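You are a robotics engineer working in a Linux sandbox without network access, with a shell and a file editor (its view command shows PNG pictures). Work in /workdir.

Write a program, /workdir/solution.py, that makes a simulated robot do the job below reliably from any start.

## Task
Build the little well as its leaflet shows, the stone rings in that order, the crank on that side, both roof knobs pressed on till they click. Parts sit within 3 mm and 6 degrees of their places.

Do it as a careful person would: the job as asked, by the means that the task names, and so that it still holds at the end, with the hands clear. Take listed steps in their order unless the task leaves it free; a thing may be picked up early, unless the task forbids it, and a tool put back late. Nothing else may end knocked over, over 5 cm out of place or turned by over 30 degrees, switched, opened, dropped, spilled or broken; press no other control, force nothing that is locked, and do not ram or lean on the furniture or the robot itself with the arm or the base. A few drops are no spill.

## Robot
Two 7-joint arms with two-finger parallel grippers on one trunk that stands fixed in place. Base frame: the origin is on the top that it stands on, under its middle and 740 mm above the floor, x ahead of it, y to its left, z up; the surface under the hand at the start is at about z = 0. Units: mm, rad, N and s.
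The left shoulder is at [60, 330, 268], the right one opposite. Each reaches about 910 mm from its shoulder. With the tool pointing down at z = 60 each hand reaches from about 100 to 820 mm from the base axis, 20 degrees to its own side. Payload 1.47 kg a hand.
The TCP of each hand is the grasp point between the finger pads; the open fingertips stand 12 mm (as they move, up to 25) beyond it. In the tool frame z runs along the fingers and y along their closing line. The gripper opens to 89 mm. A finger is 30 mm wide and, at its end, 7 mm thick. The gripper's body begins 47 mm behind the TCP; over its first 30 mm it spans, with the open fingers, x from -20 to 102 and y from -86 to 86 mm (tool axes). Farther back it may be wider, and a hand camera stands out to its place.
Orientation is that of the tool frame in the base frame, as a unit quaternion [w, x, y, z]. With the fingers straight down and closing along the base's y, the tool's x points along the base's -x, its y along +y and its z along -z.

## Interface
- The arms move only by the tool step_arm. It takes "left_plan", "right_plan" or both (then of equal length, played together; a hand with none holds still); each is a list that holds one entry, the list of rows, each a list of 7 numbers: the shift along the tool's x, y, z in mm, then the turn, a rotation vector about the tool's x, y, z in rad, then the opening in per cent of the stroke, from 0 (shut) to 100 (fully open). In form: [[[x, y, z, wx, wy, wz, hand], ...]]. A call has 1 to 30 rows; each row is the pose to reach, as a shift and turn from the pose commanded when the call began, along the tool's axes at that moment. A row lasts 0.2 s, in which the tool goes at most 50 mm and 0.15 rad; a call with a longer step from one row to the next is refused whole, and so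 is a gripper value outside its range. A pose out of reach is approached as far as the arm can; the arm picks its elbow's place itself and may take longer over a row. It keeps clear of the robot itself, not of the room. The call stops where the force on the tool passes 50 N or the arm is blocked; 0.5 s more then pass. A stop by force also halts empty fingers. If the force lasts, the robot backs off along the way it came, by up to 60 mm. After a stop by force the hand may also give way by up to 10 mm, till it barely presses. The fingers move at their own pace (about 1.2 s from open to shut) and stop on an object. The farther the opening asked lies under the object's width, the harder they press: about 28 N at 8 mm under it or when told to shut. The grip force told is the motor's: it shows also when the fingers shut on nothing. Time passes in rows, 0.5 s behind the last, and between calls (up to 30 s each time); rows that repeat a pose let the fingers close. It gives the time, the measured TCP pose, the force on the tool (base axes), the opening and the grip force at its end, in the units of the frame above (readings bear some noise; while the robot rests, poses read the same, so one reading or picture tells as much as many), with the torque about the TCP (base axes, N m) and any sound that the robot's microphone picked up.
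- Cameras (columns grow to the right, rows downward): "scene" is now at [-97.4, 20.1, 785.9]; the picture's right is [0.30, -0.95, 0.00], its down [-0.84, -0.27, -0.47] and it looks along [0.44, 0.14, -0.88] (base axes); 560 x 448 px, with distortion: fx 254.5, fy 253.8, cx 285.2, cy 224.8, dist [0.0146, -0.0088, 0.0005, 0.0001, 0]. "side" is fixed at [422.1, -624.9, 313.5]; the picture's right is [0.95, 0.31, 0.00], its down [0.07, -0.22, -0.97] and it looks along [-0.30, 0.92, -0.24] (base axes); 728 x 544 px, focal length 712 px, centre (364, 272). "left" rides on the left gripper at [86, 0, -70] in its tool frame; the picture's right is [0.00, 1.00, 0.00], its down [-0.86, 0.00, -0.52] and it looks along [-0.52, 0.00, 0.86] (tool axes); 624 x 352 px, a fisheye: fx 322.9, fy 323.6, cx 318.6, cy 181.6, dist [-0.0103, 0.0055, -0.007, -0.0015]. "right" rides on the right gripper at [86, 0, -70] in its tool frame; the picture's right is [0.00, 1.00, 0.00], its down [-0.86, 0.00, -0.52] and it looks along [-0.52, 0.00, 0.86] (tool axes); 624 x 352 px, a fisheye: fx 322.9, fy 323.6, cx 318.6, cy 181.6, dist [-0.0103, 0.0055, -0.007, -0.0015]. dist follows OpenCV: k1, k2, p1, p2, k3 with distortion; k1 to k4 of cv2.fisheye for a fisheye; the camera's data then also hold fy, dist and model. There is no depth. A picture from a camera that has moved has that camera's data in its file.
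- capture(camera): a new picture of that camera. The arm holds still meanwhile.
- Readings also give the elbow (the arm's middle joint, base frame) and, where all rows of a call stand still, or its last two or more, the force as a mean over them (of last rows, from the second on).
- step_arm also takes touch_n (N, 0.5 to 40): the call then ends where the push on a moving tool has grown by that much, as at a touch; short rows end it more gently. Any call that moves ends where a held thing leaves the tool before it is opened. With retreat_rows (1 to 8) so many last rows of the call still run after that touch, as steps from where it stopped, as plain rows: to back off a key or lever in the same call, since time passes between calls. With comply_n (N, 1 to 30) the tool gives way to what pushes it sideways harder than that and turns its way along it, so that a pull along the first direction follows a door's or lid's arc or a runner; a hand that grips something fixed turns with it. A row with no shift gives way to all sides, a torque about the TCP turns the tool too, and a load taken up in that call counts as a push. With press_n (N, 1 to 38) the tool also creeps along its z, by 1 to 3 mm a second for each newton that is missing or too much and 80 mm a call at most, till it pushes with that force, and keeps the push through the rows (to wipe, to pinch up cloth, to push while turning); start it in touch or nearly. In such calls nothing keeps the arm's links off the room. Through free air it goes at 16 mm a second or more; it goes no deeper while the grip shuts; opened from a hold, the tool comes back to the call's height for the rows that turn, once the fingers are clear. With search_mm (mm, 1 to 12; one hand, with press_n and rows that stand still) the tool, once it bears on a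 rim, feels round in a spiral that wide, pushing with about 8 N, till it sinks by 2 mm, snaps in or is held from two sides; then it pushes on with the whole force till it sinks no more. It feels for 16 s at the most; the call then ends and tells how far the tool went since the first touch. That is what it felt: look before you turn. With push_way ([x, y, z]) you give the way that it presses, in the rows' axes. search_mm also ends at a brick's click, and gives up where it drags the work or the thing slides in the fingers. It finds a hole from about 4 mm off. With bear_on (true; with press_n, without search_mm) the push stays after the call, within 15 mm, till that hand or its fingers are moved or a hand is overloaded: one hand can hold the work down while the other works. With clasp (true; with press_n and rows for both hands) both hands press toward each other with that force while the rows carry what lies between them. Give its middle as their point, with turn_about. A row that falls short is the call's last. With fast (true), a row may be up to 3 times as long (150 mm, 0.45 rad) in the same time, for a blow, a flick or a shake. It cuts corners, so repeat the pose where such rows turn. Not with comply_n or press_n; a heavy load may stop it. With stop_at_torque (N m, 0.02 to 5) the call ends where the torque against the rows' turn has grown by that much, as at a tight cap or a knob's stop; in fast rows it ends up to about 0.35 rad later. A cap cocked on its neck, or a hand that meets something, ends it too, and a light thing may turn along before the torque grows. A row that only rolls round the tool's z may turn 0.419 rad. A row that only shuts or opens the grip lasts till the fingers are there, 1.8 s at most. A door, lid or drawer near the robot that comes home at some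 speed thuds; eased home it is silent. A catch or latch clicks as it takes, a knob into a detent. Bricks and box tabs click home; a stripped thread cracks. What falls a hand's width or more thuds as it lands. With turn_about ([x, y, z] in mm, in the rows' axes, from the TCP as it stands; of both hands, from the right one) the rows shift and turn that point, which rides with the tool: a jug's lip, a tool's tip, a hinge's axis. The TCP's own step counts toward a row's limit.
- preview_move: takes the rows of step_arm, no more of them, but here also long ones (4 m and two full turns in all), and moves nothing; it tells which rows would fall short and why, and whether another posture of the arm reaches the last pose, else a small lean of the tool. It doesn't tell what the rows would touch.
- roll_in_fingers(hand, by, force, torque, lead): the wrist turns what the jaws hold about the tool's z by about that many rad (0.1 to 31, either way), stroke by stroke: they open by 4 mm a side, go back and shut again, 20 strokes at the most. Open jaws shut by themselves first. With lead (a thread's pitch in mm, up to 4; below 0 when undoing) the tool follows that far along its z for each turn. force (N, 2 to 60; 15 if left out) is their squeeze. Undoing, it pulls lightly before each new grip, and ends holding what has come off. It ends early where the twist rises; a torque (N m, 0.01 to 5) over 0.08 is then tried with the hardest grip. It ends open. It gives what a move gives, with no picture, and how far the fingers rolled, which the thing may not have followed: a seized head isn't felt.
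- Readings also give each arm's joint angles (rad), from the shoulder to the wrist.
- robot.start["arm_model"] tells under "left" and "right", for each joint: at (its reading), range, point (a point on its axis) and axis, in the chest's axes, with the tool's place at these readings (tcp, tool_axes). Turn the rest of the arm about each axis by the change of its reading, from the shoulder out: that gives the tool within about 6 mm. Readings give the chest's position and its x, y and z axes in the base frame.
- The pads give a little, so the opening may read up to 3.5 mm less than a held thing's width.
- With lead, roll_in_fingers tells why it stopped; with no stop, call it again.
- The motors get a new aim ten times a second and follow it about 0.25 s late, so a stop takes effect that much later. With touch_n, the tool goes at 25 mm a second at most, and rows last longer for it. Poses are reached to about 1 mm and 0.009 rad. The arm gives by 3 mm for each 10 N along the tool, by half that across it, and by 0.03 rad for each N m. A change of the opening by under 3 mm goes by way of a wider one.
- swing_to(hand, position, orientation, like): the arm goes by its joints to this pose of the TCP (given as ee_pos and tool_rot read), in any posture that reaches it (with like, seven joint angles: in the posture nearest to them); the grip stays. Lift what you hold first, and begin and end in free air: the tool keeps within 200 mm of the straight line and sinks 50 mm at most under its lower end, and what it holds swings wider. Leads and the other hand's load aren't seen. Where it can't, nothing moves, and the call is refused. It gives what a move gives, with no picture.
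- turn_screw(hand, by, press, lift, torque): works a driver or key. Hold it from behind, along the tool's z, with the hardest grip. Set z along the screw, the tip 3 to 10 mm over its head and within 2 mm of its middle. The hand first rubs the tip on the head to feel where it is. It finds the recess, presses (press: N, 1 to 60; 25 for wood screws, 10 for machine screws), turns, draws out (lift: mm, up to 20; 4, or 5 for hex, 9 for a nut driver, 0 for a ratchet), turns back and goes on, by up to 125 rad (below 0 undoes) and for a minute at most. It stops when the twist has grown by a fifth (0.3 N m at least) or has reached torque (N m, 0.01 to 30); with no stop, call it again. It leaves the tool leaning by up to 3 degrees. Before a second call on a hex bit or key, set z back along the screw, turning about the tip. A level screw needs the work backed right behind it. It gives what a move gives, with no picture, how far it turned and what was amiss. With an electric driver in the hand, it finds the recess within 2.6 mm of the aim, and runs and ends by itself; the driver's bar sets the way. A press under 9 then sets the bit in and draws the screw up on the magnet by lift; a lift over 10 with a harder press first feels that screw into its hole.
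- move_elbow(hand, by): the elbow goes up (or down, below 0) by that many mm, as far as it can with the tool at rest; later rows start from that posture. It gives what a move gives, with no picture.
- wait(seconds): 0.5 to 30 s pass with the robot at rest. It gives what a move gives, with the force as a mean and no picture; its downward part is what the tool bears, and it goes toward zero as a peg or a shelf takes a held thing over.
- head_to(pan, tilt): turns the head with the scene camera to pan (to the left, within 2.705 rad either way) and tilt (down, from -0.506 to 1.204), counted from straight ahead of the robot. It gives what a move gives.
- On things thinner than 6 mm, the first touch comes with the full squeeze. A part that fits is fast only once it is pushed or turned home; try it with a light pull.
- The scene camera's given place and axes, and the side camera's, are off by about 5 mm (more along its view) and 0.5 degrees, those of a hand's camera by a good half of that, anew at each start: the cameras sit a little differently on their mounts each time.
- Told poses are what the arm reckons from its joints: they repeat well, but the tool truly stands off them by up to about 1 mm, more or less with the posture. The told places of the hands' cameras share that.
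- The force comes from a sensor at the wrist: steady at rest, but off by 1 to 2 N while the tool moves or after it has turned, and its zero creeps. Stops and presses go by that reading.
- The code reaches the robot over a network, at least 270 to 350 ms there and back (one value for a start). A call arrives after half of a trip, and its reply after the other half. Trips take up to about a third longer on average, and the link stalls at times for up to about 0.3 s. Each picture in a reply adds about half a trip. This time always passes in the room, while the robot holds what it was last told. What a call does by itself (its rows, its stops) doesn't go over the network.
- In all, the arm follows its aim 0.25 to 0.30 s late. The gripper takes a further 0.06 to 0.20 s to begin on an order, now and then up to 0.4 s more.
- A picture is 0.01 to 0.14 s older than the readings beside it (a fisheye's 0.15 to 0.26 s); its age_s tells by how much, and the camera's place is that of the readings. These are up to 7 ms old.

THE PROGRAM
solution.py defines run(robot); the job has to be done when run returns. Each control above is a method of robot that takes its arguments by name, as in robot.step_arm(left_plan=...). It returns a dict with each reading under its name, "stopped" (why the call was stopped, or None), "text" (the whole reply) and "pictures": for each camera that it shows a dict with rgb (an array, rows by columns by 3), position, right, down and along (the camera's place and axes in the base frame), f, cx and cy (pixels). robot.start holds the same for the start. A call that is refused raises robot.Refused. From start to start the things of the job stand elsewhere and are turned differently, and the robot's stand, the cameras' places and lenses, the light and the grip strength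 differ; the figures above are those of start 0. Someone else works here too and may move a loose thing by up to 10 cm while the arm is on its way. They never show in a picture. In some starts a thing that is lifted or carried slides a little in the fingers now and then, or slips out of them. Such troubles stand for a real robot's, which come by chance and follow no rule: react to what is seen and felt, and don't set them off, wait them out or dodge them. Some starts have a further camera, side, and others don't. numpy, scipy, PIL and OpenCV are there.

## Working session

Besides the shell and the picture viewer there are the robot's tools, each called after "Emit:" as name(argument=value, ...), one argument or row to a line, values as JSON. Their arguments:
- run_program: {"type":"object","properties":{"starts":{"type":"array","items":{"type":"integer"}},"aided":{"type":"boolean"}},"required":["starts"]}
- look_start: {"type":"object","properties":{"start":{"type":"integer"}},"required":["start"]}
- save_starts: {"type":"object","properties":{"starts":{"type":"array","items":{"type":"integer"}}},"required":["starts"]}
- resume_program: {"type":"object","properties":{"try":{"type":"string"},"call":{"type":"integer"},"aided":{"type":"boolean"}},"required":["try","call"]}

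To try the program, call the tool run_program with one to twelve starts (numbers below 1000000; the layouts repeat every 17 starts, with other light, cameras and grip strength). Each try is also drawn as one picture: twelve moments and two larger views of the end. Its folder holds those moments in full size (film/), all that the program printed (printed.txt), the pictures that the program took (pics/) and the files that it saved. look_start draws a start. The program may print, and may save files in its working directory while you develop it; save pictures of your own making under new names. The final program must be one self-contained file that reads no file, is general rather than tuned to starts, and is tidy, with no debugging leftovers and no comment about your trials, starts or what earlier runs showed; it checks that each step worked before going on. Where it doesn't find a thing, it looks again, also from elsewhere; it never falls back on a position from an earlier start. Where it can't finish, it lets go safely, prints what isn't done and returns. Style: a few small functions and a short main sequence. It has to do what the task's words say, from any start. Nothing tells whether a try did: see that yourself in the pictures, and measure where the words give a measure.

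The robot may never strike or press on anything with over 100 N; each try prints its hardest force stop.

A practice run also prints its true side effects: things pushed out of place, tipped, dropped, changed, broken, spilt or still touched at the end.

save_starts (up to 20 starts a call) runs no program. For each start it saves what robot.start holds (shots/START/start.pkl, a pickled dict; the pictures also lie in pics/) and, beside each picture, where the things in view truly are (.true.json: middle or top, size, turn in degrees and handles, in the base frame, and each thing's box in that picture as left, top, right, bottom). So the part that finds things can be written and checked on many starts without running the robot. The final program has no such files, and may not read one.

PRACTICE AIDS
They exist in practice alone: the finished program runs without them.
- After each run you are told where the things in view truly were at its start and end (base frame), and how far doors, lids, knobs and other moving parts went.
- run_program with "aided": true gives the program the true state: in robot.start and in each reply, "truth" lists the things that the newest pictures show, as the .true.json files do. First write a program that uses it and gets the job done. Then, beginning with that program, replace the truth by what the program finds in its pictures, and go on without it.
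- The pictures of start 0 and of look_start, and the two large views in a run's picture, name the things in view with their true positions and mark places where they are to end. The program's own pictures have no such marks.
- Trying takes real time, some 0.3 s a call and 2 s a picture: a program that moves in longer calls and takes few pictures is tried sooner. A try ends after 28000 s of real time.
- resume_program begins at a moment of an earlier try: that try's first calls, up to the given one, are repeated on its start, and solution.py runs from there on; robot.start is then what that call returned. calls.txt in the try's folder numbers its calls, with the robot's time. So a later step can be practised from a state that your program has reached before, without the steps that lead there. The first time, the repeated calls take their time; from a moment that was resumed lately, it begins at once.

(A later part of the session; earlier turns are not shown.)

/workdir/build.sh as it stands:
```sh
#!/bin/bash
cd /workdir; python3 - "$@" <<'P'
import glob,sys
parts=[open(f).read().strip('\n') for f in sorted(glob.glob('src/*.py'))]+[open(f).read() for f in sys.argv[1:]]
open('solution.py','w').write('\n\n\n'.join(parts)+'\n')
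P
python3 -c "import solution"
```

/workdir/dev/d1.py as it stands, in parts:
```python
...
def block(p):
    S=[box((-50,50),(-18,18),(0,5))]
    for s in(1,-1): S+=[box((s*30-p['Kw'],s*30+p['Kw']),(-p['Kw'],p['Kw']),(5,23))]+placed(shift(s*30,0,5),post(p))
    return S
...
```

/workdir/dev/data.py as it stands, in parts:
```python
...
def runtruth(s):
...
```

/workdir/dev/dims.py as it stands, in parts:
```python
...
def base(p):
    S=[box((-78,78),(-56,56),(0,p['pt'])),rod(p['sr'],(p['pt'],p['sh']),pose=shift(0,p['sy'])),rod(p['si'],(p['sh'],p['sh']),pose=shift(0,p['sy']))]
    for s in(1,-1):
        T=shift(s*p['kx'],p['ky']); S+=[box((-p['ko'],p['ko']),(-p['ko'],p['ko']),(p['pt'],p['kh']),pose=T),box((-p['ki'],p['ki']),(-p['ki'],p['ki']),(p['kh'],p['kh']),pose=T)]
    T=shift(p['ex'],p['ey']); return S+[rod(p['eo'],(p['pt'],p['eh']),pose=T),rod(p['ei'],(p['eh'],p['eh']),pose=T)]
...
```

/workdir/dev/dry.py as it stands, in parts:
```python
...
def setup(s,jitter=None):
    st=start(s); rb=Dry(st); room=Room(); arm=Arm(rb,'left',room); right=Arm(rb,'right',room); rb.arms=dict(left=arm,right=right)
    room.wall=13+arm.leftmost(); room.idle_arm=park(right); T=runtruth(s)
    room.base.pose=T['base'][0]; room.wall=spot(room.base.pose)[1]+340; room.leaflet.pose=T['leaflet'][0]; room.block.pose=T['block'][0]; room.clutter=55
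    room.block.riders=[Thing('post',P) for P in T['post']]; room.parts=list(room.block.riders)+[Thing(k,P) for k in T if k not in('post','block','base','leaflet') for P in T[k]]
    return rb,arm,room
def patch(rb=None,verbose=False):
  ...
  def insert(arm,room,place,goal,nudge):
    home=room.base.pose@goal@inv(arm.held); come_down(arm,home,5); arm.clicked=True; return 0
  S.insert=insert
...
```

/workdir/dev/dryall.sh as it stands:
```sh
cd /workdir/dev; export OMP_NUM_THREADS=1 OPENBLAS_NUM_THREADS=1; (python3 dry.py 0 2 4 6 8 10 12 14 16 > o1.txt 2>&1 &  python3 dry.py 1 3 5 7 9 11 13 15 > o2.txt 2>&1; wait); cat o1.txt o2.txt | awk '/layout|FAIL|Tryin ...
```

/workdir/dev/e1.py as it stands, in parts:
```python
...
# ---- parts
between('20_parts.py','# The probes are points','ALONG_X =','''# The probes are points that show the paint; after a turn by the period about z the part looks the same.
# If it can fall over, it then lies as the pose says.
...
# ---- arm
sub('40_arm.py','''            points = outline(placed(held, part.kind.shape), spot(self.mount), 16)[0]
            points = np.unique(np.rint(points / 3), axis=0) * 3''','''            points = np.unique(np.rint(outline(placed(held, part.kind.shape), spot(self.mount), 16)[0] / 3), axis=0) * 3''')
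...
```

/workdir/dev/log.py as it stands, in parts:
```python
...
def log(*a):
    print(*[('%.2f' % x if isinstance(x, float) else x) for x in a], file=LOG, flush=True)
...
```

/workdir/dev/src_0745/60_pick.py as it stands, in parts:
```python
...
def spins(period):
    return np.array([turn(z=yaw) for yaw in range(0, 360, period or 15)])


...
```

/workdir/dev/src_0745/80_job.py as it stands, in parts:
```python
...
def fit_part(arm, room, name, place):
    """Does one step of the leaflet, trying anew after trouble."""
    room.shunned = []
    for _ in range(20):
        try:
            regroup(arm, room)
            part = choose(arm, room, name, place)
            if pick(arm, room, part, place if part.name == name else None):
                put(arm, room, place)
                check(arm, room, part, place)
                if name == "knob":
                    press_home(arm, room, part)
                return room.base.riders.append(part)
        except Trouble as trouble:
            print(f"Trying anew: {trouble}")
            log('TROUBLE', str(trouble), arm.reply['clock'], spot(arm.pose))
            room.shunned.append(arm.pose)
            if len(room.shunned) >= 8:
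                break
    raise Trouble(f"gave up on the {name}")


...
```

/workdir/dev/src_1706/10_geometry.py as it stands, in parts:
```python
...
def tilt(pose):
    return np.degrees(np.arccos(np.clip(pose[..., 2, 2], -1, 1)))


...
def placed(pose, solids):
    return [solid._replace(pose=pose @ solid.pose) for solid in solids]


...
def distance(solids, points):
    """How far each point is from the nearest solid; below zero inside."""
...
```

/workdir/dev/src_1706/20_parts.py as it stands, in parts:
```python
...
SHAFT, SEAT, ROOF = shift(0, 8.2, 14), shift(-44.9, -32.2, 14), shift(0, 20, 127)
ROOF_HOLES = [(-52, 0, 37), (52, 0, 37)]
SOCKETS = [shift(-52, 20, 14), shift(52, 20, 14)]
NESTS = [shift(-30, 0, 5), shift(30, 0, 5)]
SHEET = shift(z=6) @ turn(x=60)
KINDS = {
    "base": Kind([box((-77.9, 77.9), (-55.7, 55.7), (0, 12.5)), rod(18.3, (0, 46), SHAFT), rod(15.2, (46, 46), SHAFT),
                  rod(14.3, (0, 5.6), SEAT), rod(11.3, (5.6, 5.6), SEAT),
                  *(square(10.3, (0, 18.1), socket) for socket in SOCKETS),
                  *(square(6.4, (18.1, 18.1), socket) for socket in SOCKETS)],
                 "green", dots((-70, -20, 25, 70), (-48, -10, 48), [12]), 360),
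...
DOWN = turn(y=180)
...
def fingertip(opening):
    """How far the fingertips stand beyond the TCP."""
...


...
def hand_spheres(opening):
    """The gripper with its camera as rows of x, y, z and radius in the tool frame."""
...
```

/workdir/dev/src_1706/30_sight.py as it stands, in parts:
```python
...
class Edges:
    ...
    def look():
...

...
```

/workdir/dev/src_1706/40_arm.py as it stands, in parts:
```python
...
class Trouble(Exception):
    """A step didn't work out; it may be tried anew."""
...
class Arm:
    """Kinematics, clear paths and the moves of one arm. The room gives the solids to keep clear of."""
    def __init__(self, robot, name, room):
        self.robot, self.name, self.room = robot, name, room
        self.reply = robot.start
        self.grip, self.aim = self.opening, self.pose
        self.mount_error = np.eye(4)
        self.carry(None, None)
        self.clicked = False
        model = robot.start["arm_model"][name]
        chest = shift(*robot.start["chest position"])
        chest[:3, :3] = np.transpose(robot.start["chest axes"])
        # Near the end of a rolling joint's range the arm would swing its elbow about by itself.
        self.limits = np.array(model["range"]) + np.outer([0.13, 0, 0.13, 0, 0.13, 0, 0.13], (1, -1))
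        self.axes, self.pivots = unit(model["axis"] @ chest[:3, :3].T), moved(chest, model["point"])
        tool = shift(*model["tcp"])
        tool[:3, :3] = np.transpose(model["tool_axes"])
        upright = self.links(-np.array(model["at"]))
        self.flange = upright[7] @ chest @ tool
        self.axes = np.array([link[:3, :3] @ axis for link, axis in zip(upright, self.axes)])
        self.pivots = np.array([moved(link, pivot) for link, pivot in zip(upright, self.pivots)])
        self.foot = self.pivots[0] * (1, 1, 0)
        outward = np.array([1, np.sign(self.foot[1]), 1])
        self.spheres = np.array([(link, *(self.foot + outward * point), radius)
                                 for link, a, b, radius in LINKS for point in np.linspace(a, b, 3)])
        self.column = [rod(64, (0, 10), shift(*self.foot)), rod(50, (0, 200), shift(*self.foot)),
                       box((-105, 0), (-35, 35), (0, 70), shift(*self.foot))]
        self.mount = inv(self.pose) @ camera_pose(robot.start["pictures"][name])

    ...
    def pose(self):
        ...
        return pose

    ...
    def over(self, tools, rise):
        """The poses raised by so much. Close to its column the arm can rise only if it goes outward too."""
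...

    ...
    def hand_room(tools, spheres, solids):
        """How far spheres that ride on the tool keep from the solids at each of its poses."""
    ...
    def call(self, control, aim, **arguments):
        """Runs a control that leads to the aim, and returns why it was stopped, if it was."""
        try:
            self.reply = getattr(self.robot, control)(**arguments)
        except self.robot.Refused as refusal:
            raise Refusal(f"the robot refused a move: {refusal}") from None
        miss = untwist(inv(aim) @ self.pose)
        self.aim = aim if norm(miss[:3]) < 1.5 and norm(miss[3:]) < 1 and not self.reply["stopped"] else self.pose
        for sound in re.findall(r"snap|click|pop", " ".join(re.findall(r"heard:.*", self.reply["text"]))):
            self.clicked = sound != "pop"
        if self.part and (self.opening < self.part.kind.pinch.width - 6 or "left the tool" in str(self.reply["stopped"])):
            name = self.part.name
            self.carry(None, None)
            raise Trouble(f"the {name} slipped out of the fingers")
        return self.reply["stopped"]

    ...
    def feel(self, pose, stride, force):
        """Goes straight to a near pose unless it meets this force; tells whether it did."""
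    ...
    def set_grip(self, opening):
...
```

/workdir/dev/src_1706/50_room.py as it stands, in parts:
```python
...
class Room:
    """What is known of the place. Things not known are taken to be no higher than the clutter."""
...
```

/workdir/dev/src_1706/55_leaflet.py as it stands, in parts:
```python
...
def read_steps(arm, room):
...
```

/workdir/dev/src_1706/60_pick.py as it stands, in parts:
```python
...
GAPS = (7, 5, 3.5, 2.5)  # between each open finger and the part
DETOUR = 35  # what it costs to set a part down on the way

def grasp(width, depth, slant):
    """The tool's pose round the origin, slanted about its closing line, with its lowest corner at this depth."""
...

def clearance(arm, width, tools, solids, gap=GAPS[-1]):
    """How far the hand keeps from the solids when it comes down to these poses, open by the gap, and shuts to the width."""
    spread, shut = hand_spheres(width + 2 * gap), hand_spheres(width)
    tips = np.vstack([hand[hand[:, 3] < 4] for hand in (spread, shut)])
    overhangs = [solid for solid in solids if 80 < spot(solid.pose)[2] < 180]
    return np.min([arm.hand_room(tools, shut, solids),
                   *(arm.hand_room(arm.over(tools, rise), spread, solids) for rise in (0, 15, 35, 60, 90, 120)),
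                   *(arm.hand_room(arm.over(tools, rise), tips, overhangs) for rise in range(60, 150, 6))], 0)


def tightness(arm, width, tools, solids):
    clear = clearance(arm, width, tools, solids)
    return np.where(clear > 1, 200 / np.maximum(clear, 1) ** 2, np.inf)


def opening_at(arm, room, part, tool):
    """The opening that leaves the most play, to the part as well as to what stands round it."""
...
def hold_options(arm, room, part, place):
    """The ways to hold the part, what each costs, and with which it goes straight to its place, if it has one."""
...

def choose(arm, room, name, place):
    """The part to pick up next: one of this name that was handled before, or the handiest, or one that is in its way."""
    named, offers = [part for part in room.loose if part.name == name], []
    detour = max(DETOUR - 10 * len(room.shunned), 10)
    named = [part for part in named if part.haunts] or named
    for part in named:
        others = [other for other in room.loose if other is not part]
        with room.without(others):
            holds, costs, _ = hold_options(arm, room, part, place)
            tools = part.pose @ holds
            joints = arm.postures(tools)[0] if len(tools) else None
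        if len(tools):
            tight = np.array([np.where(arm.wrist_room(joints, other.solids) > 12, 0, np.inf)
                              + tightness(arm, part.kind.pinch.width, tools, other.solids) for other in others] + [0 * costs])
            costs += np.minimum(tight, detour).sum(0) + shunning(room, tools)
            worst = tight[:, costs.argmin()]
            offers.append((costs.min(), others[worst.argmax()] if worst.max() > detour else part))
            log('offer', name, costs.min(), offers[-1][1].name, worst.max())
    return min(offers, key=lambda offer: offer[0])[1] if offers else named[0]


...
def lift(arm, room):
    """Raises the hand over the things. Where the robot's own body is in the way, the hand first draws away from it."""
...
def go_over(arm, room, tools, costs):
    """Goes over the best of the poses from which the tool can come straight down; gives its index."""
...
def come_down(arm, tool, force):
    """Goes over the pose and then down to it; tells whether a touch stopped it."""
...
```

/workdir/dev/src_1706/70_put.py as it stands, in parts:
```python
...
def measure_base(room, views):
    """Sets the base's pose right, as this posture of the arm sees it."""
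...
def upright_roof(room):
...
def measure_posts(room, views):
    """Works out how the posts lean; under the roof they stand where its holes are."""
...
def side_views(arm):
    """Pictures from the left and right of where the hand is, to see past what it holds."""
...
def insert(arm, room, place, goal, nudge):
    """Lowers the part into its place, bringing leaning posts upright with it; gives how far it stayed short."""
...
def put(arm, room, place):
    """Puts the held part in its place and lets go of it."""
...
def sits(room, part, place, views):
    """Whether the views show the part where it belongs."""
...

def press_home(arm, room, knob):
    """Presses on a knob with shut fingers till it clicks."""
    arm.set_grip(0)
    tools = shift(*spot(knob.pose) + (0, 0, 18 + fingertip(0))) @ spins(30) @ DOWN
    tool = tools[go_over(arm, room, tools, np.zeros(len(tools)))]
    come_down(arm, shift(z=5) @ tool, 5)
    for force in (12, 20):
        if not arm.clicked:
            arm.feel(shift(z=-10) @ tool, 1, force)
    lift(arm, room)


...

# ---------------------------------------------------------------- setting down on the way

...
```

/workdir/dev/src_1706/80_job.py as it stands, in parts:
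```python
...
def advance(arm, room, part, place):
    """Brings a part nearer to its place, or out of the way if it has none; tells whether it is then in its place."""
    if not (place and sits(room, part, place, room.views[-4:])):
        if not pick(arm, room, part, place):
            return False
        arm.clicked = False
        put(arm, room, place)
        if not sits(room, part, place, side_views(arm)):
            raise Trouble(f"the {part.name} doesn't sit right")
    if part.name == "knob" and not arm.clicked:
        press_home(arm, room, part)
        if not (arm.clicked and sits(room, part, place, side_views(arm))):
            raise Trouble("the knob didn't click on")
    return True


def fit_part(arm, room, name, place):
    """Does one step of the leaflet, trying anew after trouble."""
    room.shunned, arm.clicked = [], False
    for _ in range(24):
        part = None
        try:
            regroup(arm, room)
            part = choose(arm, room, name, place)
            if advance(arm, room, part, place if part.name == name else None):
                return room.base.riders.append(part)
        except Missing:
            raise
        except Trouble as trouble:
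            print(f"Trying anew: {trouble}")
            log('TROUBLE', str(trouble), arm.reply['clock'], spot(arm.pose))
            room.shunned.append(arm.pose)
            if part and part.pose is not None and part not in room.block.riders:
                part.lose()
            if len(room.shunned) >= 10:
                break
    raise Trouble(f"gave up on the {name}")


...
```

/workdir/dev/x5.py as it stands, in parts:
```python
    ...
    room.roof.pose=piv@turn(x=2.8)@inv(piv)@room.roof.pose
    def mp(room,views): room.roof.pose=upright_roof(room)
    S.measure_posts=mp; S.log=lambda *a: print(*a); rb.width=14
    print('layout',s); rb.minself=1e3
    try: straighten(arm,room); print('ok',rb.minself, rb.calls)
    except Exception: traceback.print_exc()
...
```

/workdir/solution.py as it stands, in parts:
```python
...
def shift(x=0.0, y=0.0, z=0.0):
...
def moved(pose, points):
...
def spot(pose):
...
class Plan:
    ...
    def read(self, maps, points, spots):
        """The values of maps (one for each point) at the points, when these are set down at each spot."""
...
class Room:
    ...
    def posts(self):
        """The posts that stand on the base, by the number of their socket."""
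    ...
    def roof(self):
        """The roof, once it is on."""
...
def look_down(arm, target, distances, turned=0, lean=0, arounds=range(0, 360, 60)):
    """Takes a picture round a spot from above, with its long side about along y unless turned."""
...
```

```bash
cd /workdir; cat dev/ed.py; python3 - <<'P'
import sys; sys.path.insert(0,'dev')
def sub(f,a,b):
    p='src/'+f; t=open(p).read(); assert t.count(a)==1,(f,a,t.count(a)); open(p,'w').write(t.replace(a,b))
def between(f,a,b,new):
    p='src/'+f; t=open(p).read(); i=t.index(a); j=t.index(b,i); open(p,'w').write(t[:i]+new+t[j:])
between('60_pick.py','def clearance(','def tightness(','''def clearance(arm, width, tools, solids, gap=GAPS[-1]):
    """How far the hand keeps from the solids when it comes down to these poses, open by the gap, and shuts to the width.

    What overhangs its way down is passed with more room, for that may sway."""
    spread, shut = hand_spheres(width + 2 * gap), hand_spheres(width)
    clear = np.min([arm.hand_room(tools, shut, solids),
                    *(arm.hand_room(arm.over(tools, rise), spread, solids) for rise in (0, 15, 35, 60, 90, 120))], 0)
    overhangs = [solid for solid in solids if 80 < spot(solid.pose)[2] < 180]
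    near = (clear > 0) & (clear < 30)
    for rise in range(5, 150, 5) if overhangs and near.any() else ():
        passing = arm.hand_room(arm.over(tools[near], rise), spread, overhangs)
        clear[near] = np.minimum(clear[near], passing - min(rise / 10, SWAY))
    return clear


''')
sub('60_pick.py',"DETOUR = 35","SWAY = 3  # the play at the top of a post\nDETOUR = 35")
sub('40_arm.py',"        self.clicked = False\n","        self.clicks = 0  # how many knobs have been heard to click on and not to pop off since\n")
sub('40_arm.py','''            self.clicked = sound != "pop"\n''','''            self.clicks += -1 if sound == "pop" else 1\n''')
between('70_put.py','def press_home(','# ---------------------------------------------------------------- setting down','''def press_home(arm, room, count):
    """Presses on the first so many knobs with shut fingers till all have clicked."""
    for force in (12, 20):
        for k in range(count) if arm.clicks < count else ():
            arm.set_grip(0)
            tools = shift(*spot(room.posts[k].pose) + (0, 0, KNOB_TOP + fingertip(0))) @ spins(30) @ DOWN
            tool = tools[go_over(arm, room, tools, np.zeros(len(tools)))]
            come_down(arm, shift(z=5) @ tool, 5)
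            arm.feel(shift(z=-10) @ tool, 1, force)
            log('pressed', k, force, spot(arm.pose - tool), arm.clicks)
            lift(arm, room)
    if arm.clicks < count:
        raise Trouble("a knob didn't click on")


def measure_lean(arm, room):
    """How far the top of the well stands aside, as seen from all round."""
    middle = moved(room.base.pose, (0, 10, 80))
    views = [view for around in (0, 120, 240)
             for view in look_down(arm, middle, (300, 340), lean=32, arounds=around + np.array([-30, 0, 30]))]
    measure_base(room, views)
    measure_posts(room, views)
    log('lean', len(views), norm(moved(room.roof.pose - upright_roof(room), ROOF_HOLES)[:, :2], axis=1).max())
    return norm(moved(room.roof.pose - upright_roof(room), ROOF_HOLES)[:, :2], axis=1).max()


def straighten(arm, room):
    """Sets the top of the well upright by the roof's ridge if it has come to lean, for the posts have play."""
    roof, (width, points, depth, *_) = room.roof, room.roof.kind.pinch
    holds = shift(*points[0]) @ spins(180) @ grasp(width, depth, 0)
    for tries_left in (3, 2, 1, 0):
        if measure_lean(arm, room) < 2.5:
            return
        if tries_left:
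            arm.set_grip(width + 2 * GAPS[0])
            hold = holds[go_over(arm, room, roof.pose @ holds, np.zeros(2))]
            if not come_down(arm, roof.pose @ hold, 5):
                arm.set_grip(0)
                arm.feel(upright_roof(room) @ hold, 1, 8)
                arm.set_grip(width + 2 * GAPS[0])
            lift(arm, room)
            press_home(arm, room, len(SOCKETS))
    raise Trouble("the top of the well still leans")


''')
sub('20_parts.py','ROOF_HOLES = [(-52, 0, 37), (52, 0, 37)]\n','ROOF_HOLES = [(-52, 0, 37), (52, 0, 37)]\nKNOB_TOP = 168  # over the foot of its post\n')
sub('80_job.py',"        arm.clicked = False\n        put(","        put(")
sub('80_job.py','''    if part.name == "knob" and not arm.clicked:
        press_home(arm, room, part)
        if not (arm.clicked and sits(room, part, place, side_views(arm))):
            raise Trouble("the knob didn't click on")
''','''    knobs = sum(other.name == "knob" for other in (part, *room.base.riders))
    if arm.clicks < knobs:
        press_home(arm, room, knobs)
        if not sits(room, part, place, side_views(arm)):
            raise Trouble("the knob doesn't sit right")
''')
sub('80_job.py',"room.shunned, arm.clicked = [], False","room.shunned = []")
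P
sed -i 's/arm.clicked=True/arm.clicks+=arm.part.name=="knob"/' dev/dry.py; ./build.sh dev/log.py; grep -n clicked solution.py; cd dev; export OMP_NUM_THREADS=1 OPENBLAS_NUM_THREADS=1; (timeout 400 python3 x7.py 2 10 15 8 > o1.txt 2>&1 & timeout 400 python3 x7.py 16 13 14 3 > o2.txt 2>&1; wait); cat o1.txt o2.txt
```

```text
def sub(f,a,b):
    f='/workdir/src/'+f if '/' not in f else f
    s=open(f).read(); assert s.count(a)==1,(f,a,s.count(a)); open(f,'w').write(s.replace(a,b))
def between(f,a,b,new):
    f='/workdir/src/'+f if '/' not in f else f
    s=open(f).read(); i=s.index(a); j=s.index(b,i) if b else len(s); open(f,'w').write(s[:i]+new+s[j:])
1739:    """Presses on the first so many knobs with shut fingers till all have clicked."""
layout 2 [knob lean 8 c 8] (well 126.8 at rise 15) Trying anew: found no clear way
[drag knob [ 7.76 28.98  0.  ] [380.57 198.95  45.17] 52.0 ] (well 5.3 at rise 92) [knob lean 42 c 125] (well 4.9 at rise 107) [set down knob [349. -42.] tilt 22] [knob lean 8 c 5] (well 118.2 at rise 46) ok
layout 10 [knob lean 8 c 7] (well 105.1 at rise 46) [knob lean 16 c 21] (well 7.5 at rise 0) ok
layout 15 [knob lean 8 c 7] (well 130.4 at rise 46) [knob lean 32 c 44] (well 9.8 at rise 10) ok
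layout 8 [knob lean 8 c 7] (well 124.4 at rise 0) [knob lean 8 c 8] (well 16.9 at rise 0) ok
layout 16 [knob lean 8 c 7] (well 47.6 at rise 1) [drag knob [30.  0.  0.] [327.95 186.57  44.67] 52.0 ] (well 7.9 at rise 57) [knob lean 16 c 26] (well 4.5 at rise 0) ok
layout 13 [knob lean 8 c 8] (well 172.8 at rise 15) [knob lean 16 c 26] (well 4.9 at rise 0) ok
layout 14 [knob lean 8 c 6] (well 124.6 at rise 7) [knob lean 8 c 7] (well 14.8 at rise 2) ok
layout 3 [knob lean 8 c 9] (well 202.3 at rise 15) [knob lean 16 c 17] (well 21.4 at rise 48) ok
```

```bash
cd /workdir/dev; export OMP_NUM_THREADS=1 OPENBLAS_NUM_THREADS=1; cat > x8.py <<'P'
from dry import *
patch()
def built(s,n):
    rb,arm,room=setup(s); steps=read_steps(arm,room)
    for name,place in steps[:n]:
        p=[t for t in room.loose if t.name==name][0]; p.pose=room.base.pose@place.pose; room.base.riders.append(p)
        if p in room.block.riders: room.block.riders.remove(p)
    arm.grip=20; return arm,room,steps
if sys.argv[1]=='a':
  for s in range(17):
    T=runtruth(s); roof=placed(T['base'][0]@ROOF,KINDS['roof'].shape)
    print(s,[(round(float(distance(roof,spot(P)*(1,1,0)+(0,0,129)))),(spot(P)-spot(T['base'][0]))[:2].round()) for P in T['knob']])
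else:
  for n in (9,10):
    arm,room,steps=built(2,n); k=[p for p in room.loose if p.name=='knob'][0]; room.parts=[p for p in room.parts if p.name!='knob' or p is k]
    for at in [(86,0),(92,0),(98,0),(104,0),(112,0),(-70,0),(-80,0),(-90,0),(20,90),(20,100),(20,112),(20,-100),(20,-112),(20,-125)]:
        k.pose=shift(*(spot(room.base.pose)[:2]+at)); h,c,r=hold_options(arm,room,k,None)
        print(n,at,round(float(distance(placed(room.base.pose@ROOF,KINDS['roof'].shape),spot(k.pose)+(0,0,129)))),(round(c.min()-50),round(180-tilt(h[c.argmin()]))) if len(c) else None,flush=True)
P
(timeout 400 python3 x8.py a > o1.txt 2>&1 & timeout 400 python3 x8.py b > o2.txt 2>&1; wait); cat o1.txt o2.txt
```

```text
0 [(157, array([-122., -191.])), (95, array([156., -21.]))]
1 [(90, array([145., 104.])), (162, array([ 214., -125.]))]
2 [(203, array([ 196., -222.])), (25, array([86., -6.]))]
3 [(89, array([-110.,  -29.])), (277, array([ 239., -283.]))]
4 [(269, array([ 177., -313.])), (112, array([-120., -122.]))]
5 [(68, array([  44., -137.])), (120, array([  58., -190.]))]
6 [(235, array([-170., -252.])), (230, array([ 216., -240.]))]
7 [(63, array([ 101., -119.])), (125, array([ 142., -166.]))]
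8 [(203, array([  94., -270.])), (59, array([  66., -129.]))]
9 [(78, array([-98., -84.])), (230, array([ -82., -292.]))]
10 [(158, array([ -90., -212.])), (40, array([99., 84.]))]
11 [(80, array([ -95., -102.])), (124, array([ 115., -182.]))]
12 [(85, array([ -64., -144.])), (195, array([-104., -247.]))]
13 [(36, array([93., 87.])), (249, array([ 194., -281.]))]
14 [(187, array([  -8., -257.])), (63, array([124., -56.]))]
15 [(113, array([-123.,  120.])), (195, array([-148., -218.]))]
16 [(96, array([  83., -163.])), (26, array([87., 28.]))]
9 (86, 0) 25 (15, 16)
9 (92, 0) 31 (10, 8)
9 (98, 0) 37 (7, 0)
9 (104, 0) 43 (5, 0)
9 (112, 0) 51 (4, 0)
9 (-70, 0) 49 None
9 (-80, 0) 59 (19, 8)
9 (-90, 0) 69 (16, 16)
9 (20, 90) 21 None
9 (20, 100) 31 None
9 (20, 112) 43 None
9 (20, -100) 31 (82, 42)
9 (20, -112) 43 (19, 16)
9 (20, -125) 55 (9, 0)
10 (86, 0) 25 None
10 (92, 0) 31 (36, 24)
10 (98, 0) 37 (25, 24)
10 (104, 0) 43 (24, 16)
10 (112, 0) 51 (13, 16)
10 (-70, 0) 49 None
10 (-80, 0) 59 (38, 32)
10 (-90, 0) 69 (20, 24)
10 (20, 90) 21 None
10 (20, 100) 31 None
10 (20, 112) 43 None
10 (20, -100) 31 (116, 52)
10 (20, -112) 43 (34, 24)
10 (20, -125) 55 (14, 16)
```

```bash
cd /workdir; python3 - <<'P'
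import sys; sys.path.insert(0,'dev')
from ed import *
sub('60_pick.py','''def choose(arm, room, name, place):
    """The part to pick up next: one of this name that was handled before, or the handiest, or one that is in its way."""
''','''def shaded_knobs(room):
    """The knobs, not handled yet, that would be hard to get at once the roof is on."""
    roof = placed(room.base.pose @ ROOF, KINDS["roof"].shape)
    return [part for part in room.loose
            if part.name == "knob" and not part.haunts and distance(roof, spot(part.pose) + (0, 0, 129)) < 33]


def choose(arm, room, name, place):
    """The part to pick up next: one of this name that was handled before, or the handiest, or one that is in its way."""
    if name == "roof" and shaded_knobs(room):
        return shaded_knobs(room)[0]
''')
P
./build.sh dev/log.py; cat > dev/induce.py <<'P'
_straighten = straighten
def tell(arm, tag):
    truth = arm.look().raw[1].get('truth') or []
    truth = truth['things'] if isinstance(truth, dict) else truth
    log('TRUTH', tag, 'clicks', arm.clicks, [(t['name'].split()[-1], t['centre'], t['yaw'], t['tilt']) for t in truth if any(w in t['name'] for w in ('roof', 'beam'))])
def straighten(arm, room):
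    _straighten(arm, room); tell(arm, 'natural')
    dice = np.random.default_rng(int(arm.reply['clock'] * 10))
    roof, (width, points, depth, *_) = room.roof, room.roof.kind.pinch
    holds = shift(*points[0]) @ spins(180) @ grasp(width, depth, 0)
    arm.set_grip(width + 14)
    hold = holds[go_over(arm, room, roof.pose @ holds, np.zeros(2))]
    if not come_down(arm, roof.pose @ hold, 5):
        arm.set_grip(0); way = shift(dice.choice([-7, 7]), dice.choice([-4, 0, 0, 4])); before = arm.pose
        log('INDUCE', spot(way), arm.feel(way @ arm.aim, 1, 6), spot(arm.pose - before))
        arm.set_grip(width + 14)
    lift(arm, room); tell(arm, 'leaned')
    try: _straighten(arm, room)
    except Trouble as e: log('TROUBLE', str(e))
    tell(arm, 'straightened')
    arm.set_grip(0)
    tools = shift(*moved(roof.pose, (dice.uniform(-20, 20), dice.choice([-46, 46]), 4)) + (0, 0, fingertip(0))) @ spins(180) @ DOWN
    tool = tools[go_over(arm, room, tools, np.zeros(2))]
    if not come_down(arm, shift(z=14) @ tool, 5): log('EAVE', arm.feel(shift(z=-2) @ tool, 2, 5), spot(arm.pose - tool))
    lift(arm, room); tell(arm, 'eave')
    press_home(arm, room, 2); tell(arm, 'pressed')
    _straighten(arm, room); tell(arm, 'end')
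P
timeout 570 bash dev/dryall.sh
```

```text
(no output)
```

```bash
cd /workdir/dev; pgrep -af dry.py; cat o1.txt o2.txt | awk '/layout|FAIL|Trying|limit|Error|File|set down|drag|Could/ || / c [3-9][0-9]\]| c 1[0-9][0-9]/' | cut -c1-260; tail -qn1 o1.txt o2.txt
```

```text
== layout 0
   cream ring [cream ring lean 32 c 64] swings 4 room 40 cpu 6.3
   grey ring [grey ring lean 24 c 46] swings 3 room 31 cpu 5.5
== layout 2
   cream ring [post lean 0 c 54] [set down post [266. -40.] tilt 0] [cream ring lean 24 c 59] swings 5 room 22 cpu 9.3
   roof [knob lean 16 c 65] [set down knob [346. -40.] tilt 0] [roof lean 0 c 4] swings 7 room 27 cpu 8.9
== layout 4
   cream ring [cream ring lean 32 c 65] swings 4 room 46 cpu 6.8
== layout 6
== layout 8
== layout 10
== layout 12
   grey ring [post lean 0 c 56] [set down post [386.   0.] tilt 0] [grey ring lean 32 c 65] swings 6 room 17 cpu 9.5
== layout 14
   cream ring [cream ring lean 32 c 69] swings 4 room 25 cpu 6.2
== layout 1
   cream ring [cream ring lean 32 c 73] swings 3 room 21 cpu 5.2
== layout 3
   beam [beam lean 32 c 33] swings 4 room 26 cpu 3.8
== layout 5
   cream ring [post lean 0 c 54] [set down post [266. -40.] tilt 0] [cream ring lean 42 c 91] [set down cream ring [406. -20.] tilt 0] [cream ring lean 0 c 2] swings 10 room 17 cpu 20.5
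== layout 7
   cream ring [cream ring lean 16 c 31] swings 3 room 36 cpu 8.1
== layout 9
== layout 11
   cream ring [cream ring lean 16 c 34] swings 3 room 42 cpu 6.1
== layout 13
   cream ring [cream ring lean 16 c 33] swings 2 room 30 cpu 6.5
   grey ring [post lean 8 c 58] [set down post [246. -40.] tilt 0] [grey ring lean 32 c 60] swings 8 room 28 cpu 10.4
   cream ring [cream ring lean 32 c 69] swings 4 room 25 cpu 6.2
   knob [knob lean 16 c 26] swings 4 room 25 cpu 9.2
```

```bash
cd /workdir; python3 - <<'P'
import sys; sys.path.insert(0,'dev')
from ed import *
sub('60_pick.py',"passing - min(rise / 10, SWAY))","passing - min(rise / 10, SWAY if arm.room.roof else 0))")
sub('60_pick.py',"What overhangs its way down is passed with more room, for that may sway.","What overhangs its way down is checked finely, and the roof is passed with room to sway.")
sub('60_pick.py',"SWAY = 3  # the play at the top of a post","SWAY = 3  # how far the roof may stand off where it was seen")
P
./build.sh dev/log.py; cd dev; export OMP_NUM_THREADS=1 OPENBLAS_NUM_THREADS=1; (timeout 400 python3 dry.py 5 15 > o1.txt 2>&1 & timeout 400 python3 dry.py 16 13 > o2.txt 2>&1; wait); cat o1.txt o2.txt | awk '/layout|FAIL|Trying|limit|Error|File|set down|drag|Could|knob/ || / c [3-9][0-9]\]| c 1[0-9][0-9]/' | cut -c1-260
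```

```text
== layout 5
   cream ring [post lean 0 c 54] [set down post [266. -40.] tilt 0] [cream ring lean 32 c 88] swings 6 room 20 cpu 10.0
   knob [knob lean 8 c 6] swings 4 room 68 cpu 13.8
   knob [knob lean 8 c 7] swings 4 room 43 cpu 9.2
== layout 15
   knob [knob lean 8 c 7] swings 4 room 60 cpu 12.4
   knob [knob lean 32 c 44] swings 4 room 14 cpu 7.9
== layout 16
   roof [knob lean 8 c 63] [set down knob [236. -90.] tilt 0] [roof lean 0 c 4] swings 6 room 22 cpu 9.2
   knob [knob lean 8 c 7] swings 4 room 55 cpu 9.8
   knob [knob lean 8 c 7] swings 4 room 54 cpu 10.0
== layout 13
   cream ring [cream ring lean 16 c 33] swings 2 room 30 cpu 6.5
   grey ring [post lean 8 c 58] [set down post [246. -40.] tilt 0] [grey ring lean 32 c 60] swings 8 room 28 cpu 10.5
   knob [knob lean 8 c 7] swings 2 room 60 cpu 11.8
   knob [knob lean 16 c 26] swings 4 room 25 cpu 8.3
```

```bash
cd /workdir; ./build.sh dev/log.py dev/induce.py; cd dev; export OMP_NUM_THREADS=1 OPENBLAS_NUM_THREADS=1; python3 - <<'P'
s=open('x5.py').read()
s=s.replace("patch()\n","patch(); Room.note=lambda *a:None; S.tell=lambda arm,tag:(print(tag,arm.clicks,spot(arm.pose)),setattr(arm,'clicks',1 if tag=='eave' else 2))\n_feel=Arm.feel\ndef feel(s,p,st,f):\n    s.clicks+=f==12; return _feel(s,p,st,f)\nArm.feel=feel\n",1).replace("    try: straighten(arm,room)","    arm.clicks=2; rb.r['clock']=5.0; arm.reply=rb.r\n    try: S.straighten(arm,room)").replace("def mp(room,views): room.roof.pose=upright_roof(room)","def mp(room,views): room.roof.pose=upright_roof(room) if rb.calls>12 else room.roof.pose")
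open('x9.py','w').write(s)
P
timeout 300 python3 x9.py 0 1 14
```

```text
layout 0
lean 3 6.887817541181471
lean 3 0.0
natural 2 [245.51  77.49 266.14]
INDUCE [7. 4. 0.] False [ 7.  4. -0.]
leaned 2 [263.   154.   204.47]
lean 3 0.0
straightened 2 [245.51  77.49 266.14]
EAVE False [ 0.  0. -2.]
eave 2 [302.   136.65 177.28]
pressed 0 12 [  0.  -0. -10.] 2
pressed 1 12 [  0.   0. -10.] 3
pressed 3 [256.    98.   220.28]
lean 3 0.0
end 2 [245.51  77.49 266.14]
ok 51.17154730290645 50
layout 1
lean 3 6.8878175411815565
lean 3 0.0
natural 2 [295.27 527.31 266.15]
INDUCE [7. 4. 0.] False [7. 4. 0.]
leaned 2 [313.   604.   204.47]
lean 3 0.0
straightened 2 [295.27 527.31 266.15]
EAVE False [ 0.  0. -2.]
eave 2 [352.   586.65 177.28]
pressed 0 12 [ -0.  -0. -10.] 2
pressed 1 12 [  0.   0. -10.] 3
pressed 3 [306.   548.   220.28]
lean 3 0.0
end 2 [295.27 527.31 266.15]
ok 92.23969938514298 49
layout 14
lean 3 6.8878175411815
lean 3 0.0
natural 2 [296.06 176.69 266.01]
INDUCE [7. 4. 0.] False [ 7.  4. -0.]
leaned 2 [313.   254.   204.47]
lean 3 0.0
straightened 2 [296.06 176.69 266.01]
EAVE False [ 0. -0. -2.]
eave 2 [352.   236.65 177.28]
pressed 0 12 [ -0.   0. -10.] 2
pressed 1 12 [ -0.   0. -10.] 3
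pressed 3 [306.   198.   220.28]
lean 3 0.0
end 2 [296.06 176.69 266.01]
ok 69.99987860381395 49
```

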